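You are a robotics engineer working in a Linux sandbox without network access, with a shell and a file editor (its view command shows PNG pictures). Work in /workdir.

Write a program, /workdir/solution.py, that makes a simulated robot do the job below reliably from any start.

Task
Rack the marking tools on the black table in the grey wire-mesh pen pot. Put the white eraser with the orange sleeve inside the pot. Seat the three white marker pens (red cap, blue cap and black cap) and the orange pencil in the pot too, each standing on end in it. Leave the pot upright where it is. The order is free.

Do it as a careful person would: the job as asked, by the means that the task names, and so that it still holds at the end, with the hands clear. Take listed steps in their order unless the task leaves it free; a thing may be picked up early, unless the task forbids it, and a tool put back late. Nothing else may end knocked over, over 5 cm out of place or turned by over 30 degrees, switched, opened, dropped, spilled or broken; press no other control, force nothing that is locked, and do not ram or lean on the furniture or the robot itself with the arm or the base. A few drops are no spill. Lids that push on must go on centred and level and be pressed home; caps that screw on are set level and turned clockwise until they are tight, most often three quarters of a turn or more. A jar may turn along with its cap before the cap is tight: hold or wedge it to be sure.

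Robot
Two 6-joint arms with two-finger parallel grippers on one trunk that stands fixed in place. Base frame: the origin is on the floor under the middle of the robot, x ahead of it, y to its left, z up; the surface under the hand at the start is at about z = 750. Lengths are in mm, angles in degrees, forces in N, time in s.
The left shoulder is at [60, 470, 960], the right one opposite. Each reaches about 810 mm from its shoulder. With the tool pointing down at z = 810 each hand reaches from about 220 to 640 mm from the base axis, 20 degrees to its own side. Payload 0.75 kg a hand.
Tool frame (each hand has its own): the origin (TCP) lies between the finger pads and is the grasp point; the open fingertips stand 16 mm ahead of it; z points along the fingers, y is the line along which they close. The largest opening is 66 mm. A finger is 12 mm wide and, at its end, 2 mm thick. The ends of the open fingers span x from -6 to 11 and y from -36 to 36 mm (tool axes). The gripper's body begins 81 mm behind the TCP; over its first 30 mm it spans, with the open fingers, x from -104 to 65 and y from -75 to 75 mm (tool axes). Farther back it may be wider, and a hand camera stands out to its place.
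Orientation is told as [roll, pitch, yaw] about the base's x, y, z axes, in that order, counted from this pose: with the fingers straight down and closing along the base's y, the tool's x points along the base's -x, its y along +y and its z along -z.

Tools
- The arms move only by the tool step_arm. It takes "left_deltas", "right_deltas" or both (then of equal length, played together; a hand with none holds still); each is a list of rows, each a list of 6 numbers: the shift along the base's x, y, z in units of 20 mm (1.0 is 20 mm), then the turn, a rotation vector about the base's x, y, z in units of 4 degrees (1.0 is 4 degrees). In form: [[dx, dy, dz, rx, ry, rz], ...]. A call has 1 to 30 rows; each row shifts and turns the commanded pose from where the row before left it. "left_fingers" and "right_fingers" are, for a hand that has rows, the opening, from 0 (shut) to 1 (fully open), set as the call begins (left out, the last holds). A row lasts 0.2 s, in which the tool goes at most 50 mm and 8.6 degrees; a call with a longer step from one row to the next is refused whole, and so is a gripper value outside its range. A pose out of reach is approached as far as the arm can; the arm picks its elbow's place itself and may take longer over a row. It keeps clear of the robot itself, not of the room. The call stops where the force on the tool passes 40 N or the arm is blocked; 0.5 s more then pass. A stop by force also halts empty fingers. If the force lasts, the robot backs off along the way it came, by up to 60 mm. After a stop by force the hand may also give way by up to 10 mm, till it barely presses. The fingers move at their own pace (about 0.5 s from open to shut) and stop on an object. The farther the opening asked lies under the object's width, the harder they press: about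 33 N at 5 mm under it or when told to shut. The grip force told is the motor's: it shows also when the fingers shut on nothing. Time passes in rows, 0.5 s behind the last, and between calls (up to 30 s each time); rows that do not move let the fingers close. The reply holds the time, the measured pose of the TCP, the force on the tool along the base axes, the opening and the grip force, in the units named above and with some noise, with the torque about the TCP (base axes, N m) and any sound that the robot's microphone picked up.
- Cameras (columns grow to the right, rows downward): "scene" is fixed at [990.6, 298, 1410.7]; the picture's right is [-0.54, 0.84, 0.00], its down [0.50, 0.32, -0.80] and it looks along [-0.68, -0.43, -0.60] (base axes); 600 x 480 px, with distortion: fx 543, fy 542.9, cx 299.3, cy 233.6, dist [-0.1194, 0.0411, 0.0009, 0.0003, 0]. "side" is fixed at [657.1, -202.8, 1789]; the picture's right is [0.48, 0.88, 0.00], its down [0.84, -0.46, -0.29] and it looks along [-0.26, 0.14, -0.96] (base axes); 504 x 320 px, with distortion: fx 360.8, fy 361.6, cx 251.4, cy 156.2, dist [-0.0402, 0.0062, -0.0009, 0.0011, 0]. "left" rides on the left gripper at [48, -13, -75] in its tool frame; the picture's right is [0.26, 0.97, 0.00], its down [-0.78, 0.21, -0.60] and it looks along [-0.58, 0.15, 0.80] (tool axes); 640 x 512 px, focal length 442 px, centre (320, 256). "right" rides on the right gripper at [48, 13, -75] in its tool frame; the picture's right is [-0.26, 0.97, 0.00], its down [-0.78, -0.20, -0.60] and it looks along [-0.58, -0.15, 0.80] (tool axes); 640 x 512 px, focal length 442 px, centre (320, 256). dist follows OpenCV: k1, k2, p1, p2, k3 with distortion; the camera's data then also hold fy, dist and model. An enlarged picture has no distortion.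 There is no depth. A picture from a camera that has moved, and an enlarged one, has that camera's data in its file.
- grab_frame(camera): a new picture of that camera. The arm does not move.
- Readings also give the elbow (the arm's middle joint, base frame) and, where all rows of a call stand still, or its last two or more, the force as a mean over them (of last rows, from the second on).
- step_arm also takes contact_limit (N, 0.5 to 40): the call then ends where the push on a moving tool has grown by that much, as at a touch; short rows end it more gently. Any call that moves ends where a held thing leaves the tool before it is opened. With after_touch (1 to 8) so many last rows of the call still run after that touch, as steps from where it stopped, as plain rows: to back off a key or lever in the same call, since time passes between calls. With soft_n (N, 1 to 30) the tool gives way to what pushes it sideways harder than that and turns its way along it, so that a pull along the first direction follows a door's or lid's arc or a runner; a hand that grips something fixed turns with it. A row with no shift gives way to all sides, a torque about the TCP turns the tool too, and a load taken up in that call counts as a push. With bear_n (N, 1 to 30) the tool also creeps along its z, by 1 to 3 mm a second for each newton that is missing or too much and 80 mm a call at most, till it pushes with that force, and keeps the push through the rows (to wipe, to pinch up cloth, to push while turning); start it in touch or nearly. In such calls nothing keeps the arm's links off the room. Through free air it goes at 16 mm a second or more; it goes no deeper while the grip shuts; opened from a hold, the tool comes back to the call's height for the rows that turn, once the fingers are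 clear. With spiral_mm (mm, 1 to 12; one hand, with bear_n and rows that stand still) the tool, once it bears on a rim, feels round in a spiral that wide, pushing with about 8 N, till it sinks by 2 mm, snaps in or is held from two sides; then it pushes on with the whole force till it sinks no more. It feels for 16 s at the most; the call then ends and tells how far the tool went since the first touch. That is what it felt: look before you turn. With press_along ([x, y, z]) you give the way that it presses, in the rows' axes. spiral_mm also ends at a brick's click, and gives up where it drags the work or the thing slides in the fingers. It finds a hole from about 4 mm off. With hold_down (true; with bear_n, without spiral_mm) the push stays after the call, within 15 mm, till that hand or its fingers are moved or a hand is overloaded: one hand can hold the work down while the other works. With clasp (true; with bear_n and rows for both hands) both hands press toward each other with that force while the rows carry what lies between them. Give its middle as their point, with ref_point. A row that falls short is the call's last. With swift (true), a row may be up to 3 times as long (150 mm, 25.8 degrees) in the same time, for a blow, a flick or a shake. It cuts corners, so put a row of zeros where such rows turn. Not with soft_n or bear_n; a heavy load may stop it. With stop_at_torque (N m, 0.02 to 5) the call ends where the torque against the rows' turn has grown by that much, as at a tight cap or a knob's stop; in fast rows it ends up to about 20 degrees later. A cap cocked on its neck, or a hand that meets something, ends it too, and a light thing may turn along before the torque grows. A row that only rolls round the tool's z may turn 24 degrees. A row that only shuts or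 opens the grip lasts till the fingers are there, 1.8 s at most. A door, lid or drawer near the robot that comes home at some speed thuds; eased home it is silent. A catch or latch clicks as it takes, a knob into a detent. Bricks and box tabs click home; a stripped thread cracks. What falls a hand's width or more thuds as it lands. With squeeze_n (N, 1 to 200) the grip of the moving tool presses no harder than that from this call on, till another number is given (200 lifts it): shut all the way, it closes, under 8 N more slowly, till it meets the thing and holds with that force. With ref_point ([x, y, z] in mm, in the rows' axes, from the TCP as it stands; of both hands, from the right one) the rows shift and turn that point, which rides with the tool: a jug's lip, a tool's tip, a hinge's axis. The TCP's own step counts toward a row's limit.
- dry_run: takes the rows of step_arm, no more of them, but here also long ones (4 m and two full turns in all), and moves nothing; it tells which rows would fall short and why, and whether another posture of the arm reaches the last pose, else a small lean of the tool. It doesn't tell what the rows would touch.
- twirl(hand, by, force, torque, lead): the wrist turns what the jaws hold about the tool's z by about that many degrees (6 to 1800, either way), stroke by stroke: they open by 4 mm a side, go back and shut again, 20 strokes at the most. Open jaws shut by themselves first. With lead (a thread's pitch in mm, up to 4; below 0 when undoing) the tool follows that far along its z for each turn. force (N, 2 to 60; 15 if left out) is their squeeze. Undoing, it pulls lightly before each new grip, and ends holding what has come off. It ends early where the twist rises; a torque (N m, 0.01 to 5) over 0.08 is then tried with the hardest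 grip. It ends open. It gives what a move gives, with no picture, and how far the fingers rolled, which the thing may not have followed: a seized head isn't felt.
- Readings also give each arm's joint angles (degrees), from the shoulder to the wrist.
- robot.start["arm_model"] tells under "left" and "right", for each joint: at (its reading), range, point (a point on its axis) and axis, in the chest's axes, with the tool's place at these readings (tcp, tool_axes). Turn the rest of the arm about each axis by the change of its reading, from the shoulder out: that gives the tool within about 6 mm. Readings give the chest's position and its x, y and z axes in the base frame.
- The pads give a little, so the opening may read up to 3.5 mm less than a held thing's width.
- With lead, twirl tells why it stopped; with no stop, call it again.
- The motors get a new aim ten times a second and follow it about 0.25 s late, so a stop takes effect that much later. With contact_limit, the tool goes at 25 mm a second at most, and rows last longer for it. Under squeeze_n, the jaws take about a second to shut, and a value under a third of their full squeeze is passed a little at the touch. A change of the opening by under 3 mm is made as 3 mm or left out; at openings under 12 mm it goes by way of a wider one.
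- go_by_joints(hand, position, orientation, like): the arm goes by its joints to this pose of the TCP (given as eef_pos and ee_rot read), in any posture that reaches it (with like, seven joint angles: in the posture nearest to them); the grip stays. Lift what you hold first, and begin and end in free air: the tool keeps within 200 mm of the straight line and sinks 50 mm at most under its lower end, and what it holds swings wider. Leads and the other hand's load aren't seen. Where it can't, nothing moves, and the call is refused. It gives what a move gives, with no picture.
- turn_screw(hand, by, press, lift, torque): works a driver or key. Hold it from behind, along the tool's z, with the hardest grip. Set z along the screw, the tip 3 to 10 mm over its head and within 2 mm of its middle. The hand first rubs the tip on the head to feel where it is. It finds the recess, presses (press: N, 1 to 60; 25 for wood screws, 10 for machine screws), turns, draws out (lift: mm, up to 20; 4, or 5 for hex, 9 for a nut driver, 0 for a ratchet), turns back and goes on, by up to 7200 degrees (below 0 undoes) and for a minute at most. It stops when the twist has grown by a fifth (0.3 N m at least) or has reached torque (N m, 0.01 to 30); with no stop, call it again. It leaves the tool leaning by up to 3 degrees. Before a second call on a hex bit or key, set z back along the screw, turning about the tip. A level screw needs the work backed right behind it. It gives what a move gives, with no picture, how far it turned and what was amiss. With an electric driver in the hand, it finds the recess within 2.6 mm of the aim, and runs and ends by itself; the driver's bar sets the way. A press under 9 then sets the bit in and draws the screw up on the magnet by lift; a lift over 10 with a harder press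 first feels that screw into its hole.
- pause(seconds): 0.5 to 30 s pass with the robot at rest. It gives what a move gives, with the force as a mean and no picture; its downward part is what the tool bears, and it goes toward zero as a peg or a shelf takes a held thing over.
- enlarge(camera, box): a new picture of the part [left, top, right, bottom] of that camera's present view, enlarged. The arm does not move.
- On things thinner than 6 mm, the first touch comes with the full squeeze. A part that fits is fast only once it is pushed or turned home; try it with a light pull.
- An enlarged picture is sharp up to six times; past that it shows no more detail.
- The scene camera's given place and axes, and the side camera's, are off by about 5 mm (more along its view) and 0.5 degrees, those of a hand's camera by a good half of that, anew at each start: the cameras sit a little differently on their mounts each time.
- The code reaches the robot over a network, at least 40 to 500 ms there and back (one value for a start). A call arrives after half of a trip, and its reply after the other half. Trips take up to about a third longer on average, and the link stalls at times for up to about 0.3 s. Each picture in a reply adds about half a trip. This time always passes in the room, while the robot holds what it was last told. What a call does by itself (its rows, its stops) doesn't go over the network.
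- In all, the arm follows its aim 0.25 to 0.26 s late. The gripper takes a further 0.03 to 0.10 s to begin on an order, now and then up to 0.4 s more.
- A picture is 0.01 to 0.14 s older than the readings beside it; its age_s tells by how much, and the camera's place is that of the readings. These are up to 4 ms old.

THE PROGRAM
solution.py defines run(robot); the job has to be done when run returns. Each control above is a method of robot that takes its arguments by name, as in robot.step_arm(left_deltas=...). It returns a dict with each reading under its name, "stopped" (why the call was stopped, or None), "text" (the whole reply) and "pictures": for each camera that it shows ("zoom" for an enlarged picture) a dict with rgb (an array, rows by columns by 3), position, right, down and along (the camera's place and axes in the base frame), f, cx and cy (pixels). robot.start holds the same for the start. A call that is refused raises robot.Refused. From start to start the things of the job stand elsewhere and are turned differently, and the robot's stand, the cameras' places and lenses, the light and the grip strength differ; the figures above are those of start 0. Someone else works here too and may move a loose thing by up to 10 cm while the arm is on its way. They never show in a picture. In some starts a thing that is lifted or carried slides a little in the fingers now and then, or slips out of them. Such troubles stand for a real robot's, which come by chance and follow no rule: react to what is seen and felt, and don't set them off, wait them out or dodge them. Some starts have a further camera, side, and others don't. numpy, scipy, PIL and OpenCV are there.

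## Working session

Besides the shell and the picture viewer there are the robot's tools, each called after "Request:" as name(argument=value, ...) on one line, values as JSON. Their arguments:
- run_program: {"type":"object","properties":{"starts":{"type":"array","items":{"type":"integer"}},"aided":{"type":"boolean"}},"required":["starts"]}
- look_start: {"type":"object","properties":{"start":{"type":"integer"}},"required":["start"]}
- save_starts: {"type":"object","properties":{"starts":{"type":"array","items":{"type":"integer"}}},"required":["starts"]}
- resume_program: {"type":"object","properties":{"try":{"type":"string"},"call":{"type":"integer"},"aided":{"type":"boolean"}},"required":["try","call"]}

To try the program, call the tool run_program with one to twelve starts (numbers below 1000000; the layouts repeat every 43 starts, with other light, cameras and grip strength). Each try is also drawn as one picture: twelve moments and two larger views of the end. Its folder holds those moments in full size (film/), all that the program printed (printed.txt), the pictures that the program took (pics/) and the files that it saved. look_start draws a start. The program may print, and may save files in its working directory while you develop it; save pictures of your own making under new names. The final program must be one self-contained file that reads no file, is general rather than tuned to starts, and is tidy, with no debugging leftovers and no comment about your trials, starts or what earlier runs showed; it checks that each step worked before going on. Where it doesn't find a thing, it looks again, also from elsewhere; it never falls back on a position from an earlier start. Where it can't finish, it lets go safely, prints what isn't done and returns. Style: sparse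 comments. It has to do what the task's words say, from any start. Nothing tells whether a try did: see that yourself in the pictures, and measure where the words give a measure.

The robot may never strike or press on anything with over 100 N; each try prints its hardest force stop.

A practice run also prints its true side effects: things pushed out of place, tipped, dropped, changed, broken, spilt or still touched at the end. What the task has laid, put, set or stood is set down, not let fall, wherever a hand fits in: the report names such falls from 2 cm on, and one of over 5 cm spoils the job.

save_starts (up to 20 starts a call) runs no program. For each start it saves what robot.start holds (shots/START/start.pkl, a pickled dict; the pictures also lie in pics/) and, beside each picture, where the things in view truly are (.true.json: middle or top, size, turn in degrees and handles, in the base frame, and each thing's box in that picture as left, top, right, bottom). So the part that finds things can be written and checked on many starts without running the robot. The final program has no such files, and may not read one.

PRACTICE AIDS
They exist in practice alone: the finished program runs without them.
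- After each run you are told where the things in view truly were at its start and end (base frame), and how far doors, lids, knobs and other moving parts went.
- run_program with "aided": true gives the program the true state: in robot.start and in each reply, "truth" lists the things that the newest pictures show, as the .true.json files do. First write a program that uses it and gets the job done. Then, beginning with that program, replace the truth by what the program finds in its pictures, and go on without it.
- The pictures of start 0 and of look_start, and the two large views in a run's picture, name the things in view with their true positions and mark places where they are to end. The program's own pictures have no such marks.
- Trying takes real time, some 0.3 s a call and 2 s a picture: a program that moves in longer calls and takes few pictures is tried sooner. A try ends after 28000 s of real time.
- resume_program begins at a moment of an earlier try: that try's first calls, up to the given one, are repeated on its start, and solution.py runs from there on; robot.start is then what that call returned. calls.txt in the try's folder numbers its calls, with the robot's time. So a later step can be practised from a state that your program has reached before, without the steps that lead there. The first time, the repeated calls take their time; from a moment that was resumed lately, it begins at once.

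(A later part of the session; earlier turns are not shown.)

View /tmp/a.jpg

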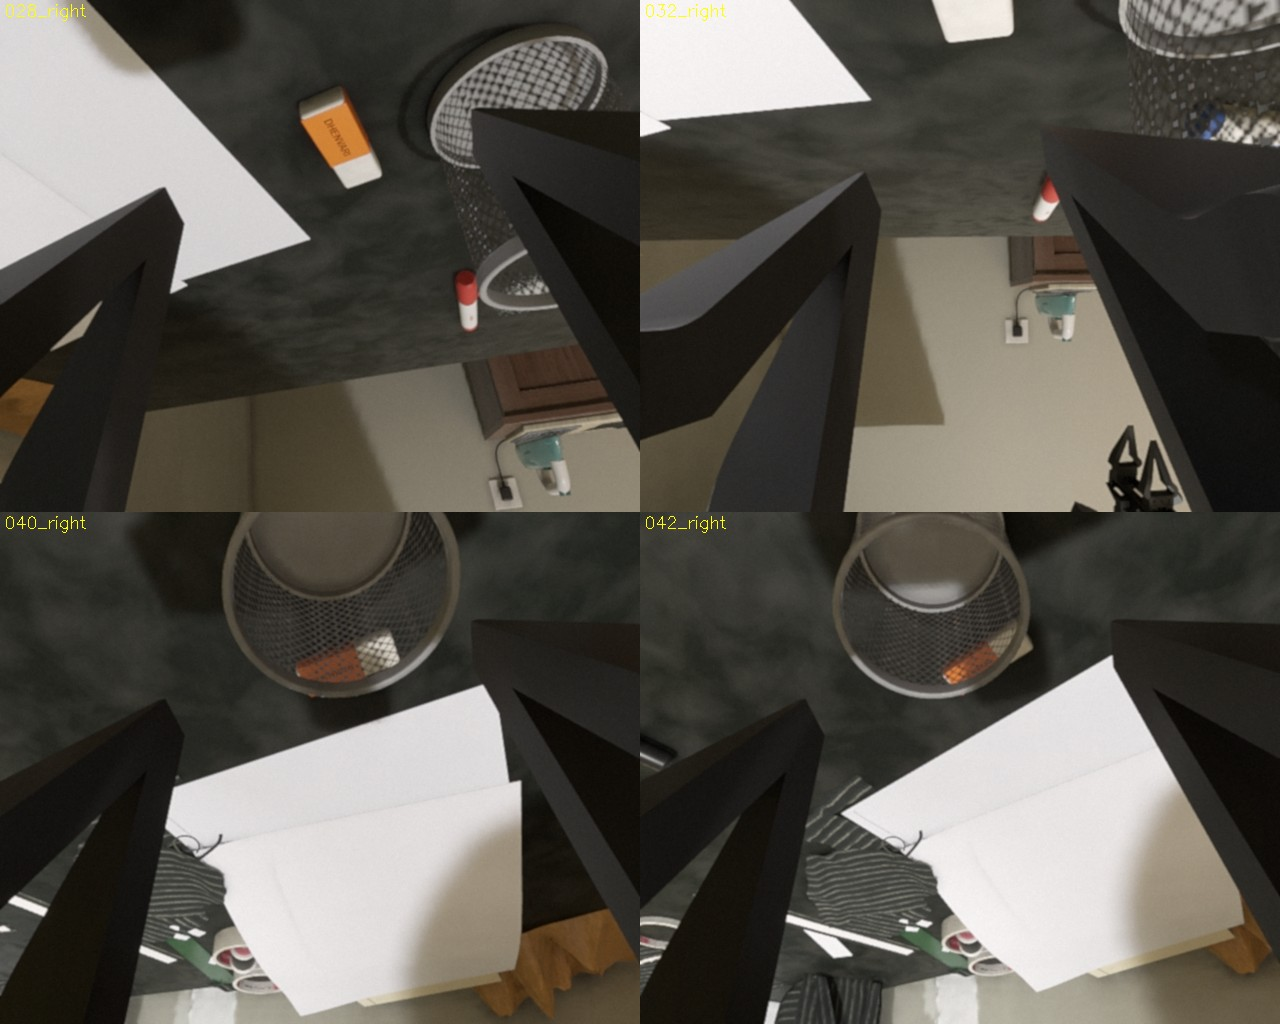

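```bash
cd /workdir/runs/010_start19 && grep -vE 'go |^lay' printed.txt | cut -c1-230 | sed -n '60,175p'
```

```text
   TRUE eraser [  6.   0. -14.] yaw -56.0 tilt 90 [754.0, 816.0]
   TRUE pen pot [500.0, -124.0, 799.0] yaw -90.0 tilt 0 [750.0, 848.0]
===== red marker
plan left cost 1.1 pot slant 66 tool [571. 151. 768.] az -82 cpu 28
[81] travel right [ -8. -26. 111.   0.  95.  -8.] err 0.3
[82] travel left [-48.  22.  70.   0.  78.   0.] err 0.4
[83] t=178 left: blu[-5.2 -0.3  0.1] m0.88; pot[-5.3 -0.7 -0.5] m0.58; red[-7.6 -2.8  0.1] m0.95
[84] travel left [-63.  37.  64.  21.  70. -57.] err 0.3
[85] t=182 left: blu[-5.3 -0.2  0.1] m0.80; pot[-5.2 -0.6 -0.5] m0.22; red[-7.5 -2.6  0.1] m0.94
[86] travel left [-34.  36.  65. -14.  69.  63.] err 0.3
[87] t=188 left: bla[-3.7 -0.5  0. ] m0.70; blu[-4.6 -0.   0.1] m0.80; pot[-4.8 -0.5 -0.5] m0.63; red[-6.8 -2.3  0.1] m0.92
[89] travel left [ -32.   43.   46.  -34.   77. -105.] err 0.8
[90] t=198 left: blu[-4.6  0.   0.1] m0.89; red[-6.7 -2.3  0.1] m0.89
[93] travel left [-66.  44.  46.  41.  77. 111.] err 0.5
[94] t=215 left: blu[-4.2  0.3  0.1] m0.82; pot[-4.5 -0.3 -0.5] m0.58; red[-6.3 -2.2  0.1] m0.95
[95] travel left [-21.  43.  64. -21.  64.  74.] err 0.1
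[96] t=222 left: pot[-4.3 -0.2 -0.5] m0.65; red[-6.  -2.   0.1] m0.85
[97] travel left [-26.  53.  53. -19.  63.  68.] err 0.4
[99] t=225 left: red[-5.9 -2.1  0.1] m0.88
[103] t=230 left: 
the red marker isn't where it was
!!!!! RECOVER 103
===== red marker
plan left cost 3.2 pot slant 66 tool [574. 150. 768.] az -82 cpu 30
[107] travel left [-21.  43.  64. -21.  64.  74.] err 0.7
[108] t=238 left: pot[-4.2 -0.2 -0.5] m0.74
[109] travel left [-40.  31.  65.   7.  76. -15.] err 0.4
[110] t=243 left: red[-1.  -8.9 -1. ] az-77 el0 (T yaw103 tilt108 z747) m0.54
plan left cost 1.1 pot slant 66 tool [508. 118. 768.] az -77 cpu 31
[111] travel left [-35.  41.  60.  -3.  73.  47.] err 0.5
[112] t=248 left: pot[-3.8 -0.  -0.5] m0.68; red[-2.5 -2.1 -1. ] az103 el0 (T yaw103 tilt108 z747) m0.94
[113] travel left [-33.  42.  75. -19.  49.  61.] err 0.7
[115] t=251 left: red[-2.5 -1.9 -1. ] az103 el0 (T yaw103 tilt108 z747) m0.91
[117] t=253 left: red[-2.5 -1.9 -1. ] az103 el0 (T yaw103 tilt108 z747) m0.78
[121] grip 0 -> 16.6 tool [506.8 123.6 769.4] lowest 751.6
[124] pursue n=361 score 0.75 red[-3.  -1.6 -1.7] az103 el0 (T yaw103 tilt109 z805) moved [-1.2  0.7 -0.6] 0deg le:0.48/0.6 sc:0.88/0.9 si:0.95/0.4
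[124] t=264 left: red[-1.8 -3.7 -3. ] az-78 el1 (T yaw103 tilt109 z805) m0.55
[125] t=264 scene: blu[-3.1  0.8  0. ] m0.86; pot[-3.7  0.  -0.5] m0.48; red[-2.6 -1.7 -1.8] az-77 el0 (T yaw103 tilt109 z805) m0.87
[126] t=264 side: blu[-3.1  0.8  0. ] m0.89; red[-2.8 -1.5 -1.9] az-77 el0 (T yaw103 tilt109 z805) m0.95
[128] travel left [ -45.   47.   47.  -50.   37. -117.] err 0.2
[129] pursue n=361 score 0.39 red[-5.2  0.1 -2.7] az93 el89 (T yaw118 tilt89 z906) moved [ 0.3  2.5 -2.2] 1deg le:0.21/0.5 sc:0.62/0.9 si:0.16/0.1
[129] t=277 left: pot[-3.5  0.2 -0.5] m0.54; red[-4.2 -1.3 -1.3] az84 el89 (T yaw118 tilt89 z906) m0.58
[130] t=277 scene: bla[-2.6  0.6 -0. ] m0.81; blu[-2.9  1.1  0.1] m0.85; pot[-3.5  0.3 -0.5] m0.54; red[-3.9 -0.5 -0.7] az90 el89 (T yaw118 tilt89 z906) m0.62
[131] t=277 side: bla[-2.6  0.6 -0. ] m0.87; blu[-2.9  1.1  0.1] m0.87; pen[-4.5  1.3  0.7] m0.98
lower pot cost 1.1 foot [ 7.5 22.5  0.5] top [  7.5  22.5 135.5] az -75
[135] t=284 left: pot[-3.5  0.3 -0.5] m0.42; red[-3.9 -1.4 -0.2] az-82 el90 (T yaw-146 tilt89 z864) m0.34
[138] t=288 left: pen[-4.5  1.2  0.7] m0.96; red[-3.1 -0.8 -0.7] az-72 el90 (T yaw-138 tilt90 z796) m0.42
[141] grip 26 -> 26.6 tool [501.4 -95.2 874.6] lowest 865.2
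[145] travel left [-54.  35.  68.   3.  49.   3.] err 0.6
[146] t=310 left: pot[-2.9 -0.1 -0.6] m0.57
[147] t=310 scene: pot[-3.4  0.2 -0.5] m0.59
[148] t=310 side: pot[-3.5  0.4 -0.6] m0.45
[146] pursue n=1 score 0.36 era[-3.9 -0.   0.1] az38 el89 (T yaw-27 tilt90 z754) moved [2.5 0.1 0.2] 0deg le:0.44/0.6 sc:0.35/1.0 si:0.28/0.5
[146] pursue n=1405 score 0.36 era[-3.9 -0.   0.1] az38 el89 (T yaw-27 tilt90 z754) moved [2.5 0.1 0.2] 0deg le:0.44/0.6 sc:0.35/1.0 si:0.28/0.5
[146] pursue n=1 score 0.47 red[-3.7 -1.1  0.2] az22 el90 (T yaw-178 tilt90 z754) moved [ 0.7 -0.4 -0.4] 0deg le:0.58/1.0 sc:0.48/0.9 si:0.35/1.0
[146] pursue n=1198 score 0.47 red[-3.7 -1.1  0.2] az22 el90 (T yaw-178 tilt90 z754) moved [ 0.7 -0.4 -0.4] 0deg le:0.58/1.0 sc:0.48/0.9 si:0.35/1.0
   TRUE eraser [  6.   0. -14.] yaw -27.0 tilt 90 [754.0, 816.0]
   TRUE pen pot [500.0, -124.0, 799.0] yaw -90.0 tilt 0 [750.0, 848.0]
   TRUE marker pen [ 8. 22. 22.] yaw -178.0 tilt 90 [754.0, 889.0]
===== blue marker
plan right cost 1.0 pot slant 50 tool [363. -11. 767.] az -13 cpu 40
[150] travel left [  8. -26. 111.   0.  95.   8.] err 0.4
[152] travel right [61. 39. 63. -8. 73. 78.] err 0.3
[153] t=333 right: blu[-3.1  1.2  0. ] m0.80; pot[-3.5  0.4 -0.6] m0.45
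[154] travel right [ 70.  45.  75. -44.  61. 107.] err 0.3
[156] t=337 right: bla[-2.7  0.6 -0. ] m0.83; blu[-3.1  1.2  0. ] m0.79; pot[-3.5  0.4 -0.5] m0.22
[158] t=339 right: blu[-3.1  1.2  0. ] m0.56; pot[-3.5  0.4 -0.5] m0.12
[162] grip 0 -> 15.8 tool [364.9 -10.9 768.2] lowest 750.8
[165] pursue n=316 score 0.69 blu[-2.4  1.5 -0.6] az168 el1 (T yaw-12 tilt4 z806) moved [-1.4  0.2 -0.9] 1deg ri:0.27/0.5 sc:0.88/0.8 si:0.85/0.7
[165] t=350 right: bla[-2.7  0.6 -0. ] m0.84
[166] t=350 scene: bla[-2.7  0.7 -0. ] m0.90; blu[-2.   1.3 -0.3] az-12 el0 (T yaw-12 tilt4 z806) m0.89; pot[-3.5  0.4 -0.5] m0.61
[167] t=350 side: bla[-2.7  0.7 -0.1] m0.94; blu[-2.5  1.6 -1. ] az168 el0 (T yaw-12 tilt4 z806) m0.86; pot[-3.5  0.5 -0.5] m0.48
[169] travel right [  48.   15.   89.  -48.   46. -104.] err 0.4
[170] pursue n=361 score 0.59 blu[-2.9 -0.9  1.2] az-174 el89 (T yaw0 tilt91 z906) moved [0.5 1.6 2.2] 0deg ri:0.32/0.5 sc:0.76/1.0 si:0.66/0.7
[170] t=363 right: blu[-4.7 -1.4 -0.7] az-138 el90 (T yaw0 tilt91 z906) m0.55; pot[-3.6  0.4 -0.5] m0.55
[171] t=363 scene: bla[-2.7  0.8 -0.1] m0.79; blu[-4.2 -0.3 -0.7] az-169 el89 (T yaw0 tilt91 z906) m0.76; pen[-4.6  1.4  0.7] m0.80; pot[-3.5  0.5 -0.5] m0.42
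[172] t=363 side: bla[-2.5  0.6 -0.1] m0.62; blu[-3.4 -0.8  0.3] az-156 el89 (T yaw0 tilt91 z906) m0.68; pot[-3.3  0.4 -0.6] m0.50
lower pot cost 1.0 foot [ 12.5 -20.    0.6] top [ 12.5 -20.  135.6] az 0
[178] t=372 right: blu[-4.  -1.4 -0.3] az-12 el90 (T yaw-6 tilt91 z865) m0.50; pot[-3.3  0.3 -0.6] m0.48
[181] t=376 right: blu[-4.4 -1.2 -0.5] az-166 el90 (T yaw-2 tilt92 z801) m0.43
[184] grip 27 -> 26.6 tool [ 498.8 -144.2  876.8] lowest 864.2
[188] travel right [38. 11. 96.  2. 56.  1.] err 0.4
[189] t=398 right: pot[-3.6  0.6 -0.6] m0.42
[190] t=398 scene: pot[-3.6  0.5 -0.6] m0.44
[191] t=398 side: pot[-3.7  0.5 -0.6] m0.45
[189] pursue n=1 score 0.38 era[-4.7 -0.3  0.2] az-4 el90 (T yaw-40 tilt90 z754) moved [ 0.2 -1.3  0.1] 1deg ri:0.39/1.0 sc:0.38/0.6 si:0.37/0.5
[189] pursue n=1084 score 0.38 era[-4.7 -0.3  0.2] az-4 el90 (T yaw-40 tilt90 z754) moved [ 0.2 -1.3  0.1] 1deg ri:0.39/1.0 sc:0.38/0.6 si:0.37/0.5
[189] pursue n=1 score 0.48 red[-4.2 -0.9  0.3] az-9 el90 (T yaw-179 tilt90 z754) moved [ 0.5 -0.8  0.1] 0deg ri:0.70/0.9 sc:0.39/1.0 si:0.35/1.0
[189] pursue n=1 score 0.43 blu[-3.2 -1.2  0.5] az21 el90 (T yaw0 tilt90 z754) moved [ 3.1 -2.3  0.9] 0deg ri:0.33/1.0 sc:0.42/1.0 si:0.54/0.8
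[189] pursue n=867 score 0.43 blu[-3.2 -1.2  0.5] az21 el90 (T yaw0 tilt90 z754) moved [ 3.1 -2.3  0.9] 0deg ri:0.33/1.0 sc:0.42/1.0 si:0.54/0.8
   TRUE eraser [  6.   0. -14.] yaw -40.0 tilt 90 [754.0, 816.0]
   TRUE pen pot [501.0, -125.0, 799.0] yaw -90.0 tilt 0 [750.0, 848.0]
   TRUE marker pen [ 8. 22. 22.] yaw -179.0 tilt 90 [754.0, 889.0]
   TRUE marker pen [ 14. -20.  22.] yaw 0.0 tilt 90 [754.0, 889.0]
===== black marker
plan right cost 0.1 pot slant 50 tool [ 424. -272.  767.] az 96 cpu 47
[192] travel right [ 21.  14. 105.  13.  56. -78.] err 0.4
[193] t=407 right: bla[-2.6  0.7 -0.1] m0.78; pen[-4.4  1.3  0.7] m0.92; pot[-3.8  0.5 -0.6] m0.67
[194] travel right [  10.   25.  114.   56.   50. -123.] err 0.3
[196] t=411 right: bla[-2.6  0.6 -0.1] m0.81; pot[-3.8  0.5 -0.5] m0.63
[198] t=413 right: bla[-2.6  0.6 -0.1] m0.69; pot[-3.8  0.4 -0.5] m0.50
[202] grip 0 -> 18.7 tool [ 425.3 -269.9  768.2] lowest 750.7
[205] pursue n=316 score 0.74 bla[-2.6  0.5 -0.1] az-84 el1 (T yaw-84 tilt1 z809) moved [ 1.7  2.  -1.2] 1deg ri:0.59/1.0 sc:0.84/0.9 si:0.81/1.0
[205] t=424 right: bla[-3.  -1.2  0.2] az-85 el1 (T yaw-84 tilt1 z809) m0.61
[206] t=424 scene: bla[-2.7  0.4 -0.2] az-85 el0 (T yaw-84 tilt1 z809) m0.84; pot[-3.8  0.4 -0.5] m0.59
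[207] t=424 side: bla[-2.6  0.5 -0.2] az-85 el1 (T yaw-84 tilt1 z809) m0.80; pen[-4.5  1.3  0.8] m0.73; pot[-3.9  0.4 -0.5] m0.56
[208] travel right [ 56.  40.  48. -48.  98. -82.] err 0.8
[209] pursue n=316 score 0.39 bla[-2.7  0.9 -0.7] az169 el90 (T yaw174 tilt90 z908) moved [ 0.2  0.  -0.1] 0deg ri:-0.00/1.0 sc:0.83/1.0 si:-0.04/0.1
[209] t=432 right: pot[-3.9  0.4 -0.5] m0.40
[210] t=432 scene: bla[-3.9  1.4 -2.2] az166 el89 (T yaw174 tilt90 z908) m0.84; pen[-4.5  1.2  0.7] m0.76; pot[-3.9  0.4 -0.5] m0.58
[211] t=432 side: pot[-3.9  0.4 -0.5] m0.37
lower pot cost 0.1 foot [-22.5  -2.5   0.5] top [-22.5  -2.5 135.5] az -45
[215] t=438 right: pot[-3.9  0.4 -0.5] m0.24
[216] pursue n=316 score 0.35 bla[-2.6  1.3 -0.1] az43 el89 (T yaw11 tilt90 z866) moved [ 1.5 -0.3  1.5] 0deg ri:0.08/0.9 sc:0.68/1.0 si:-0.08/0.1
[216] t=438 right: pot[-3.9  0.4 -0.5] m0.26
[217] t=438 scene: bla[-3.7  1.7 -1.4] az82 el89 (T yaw11 tilt90 z866) m0.68; pen[-4.5  1.2  0.7] m0.75; pot[-3.9  0.3 -0.5] m0.57
```

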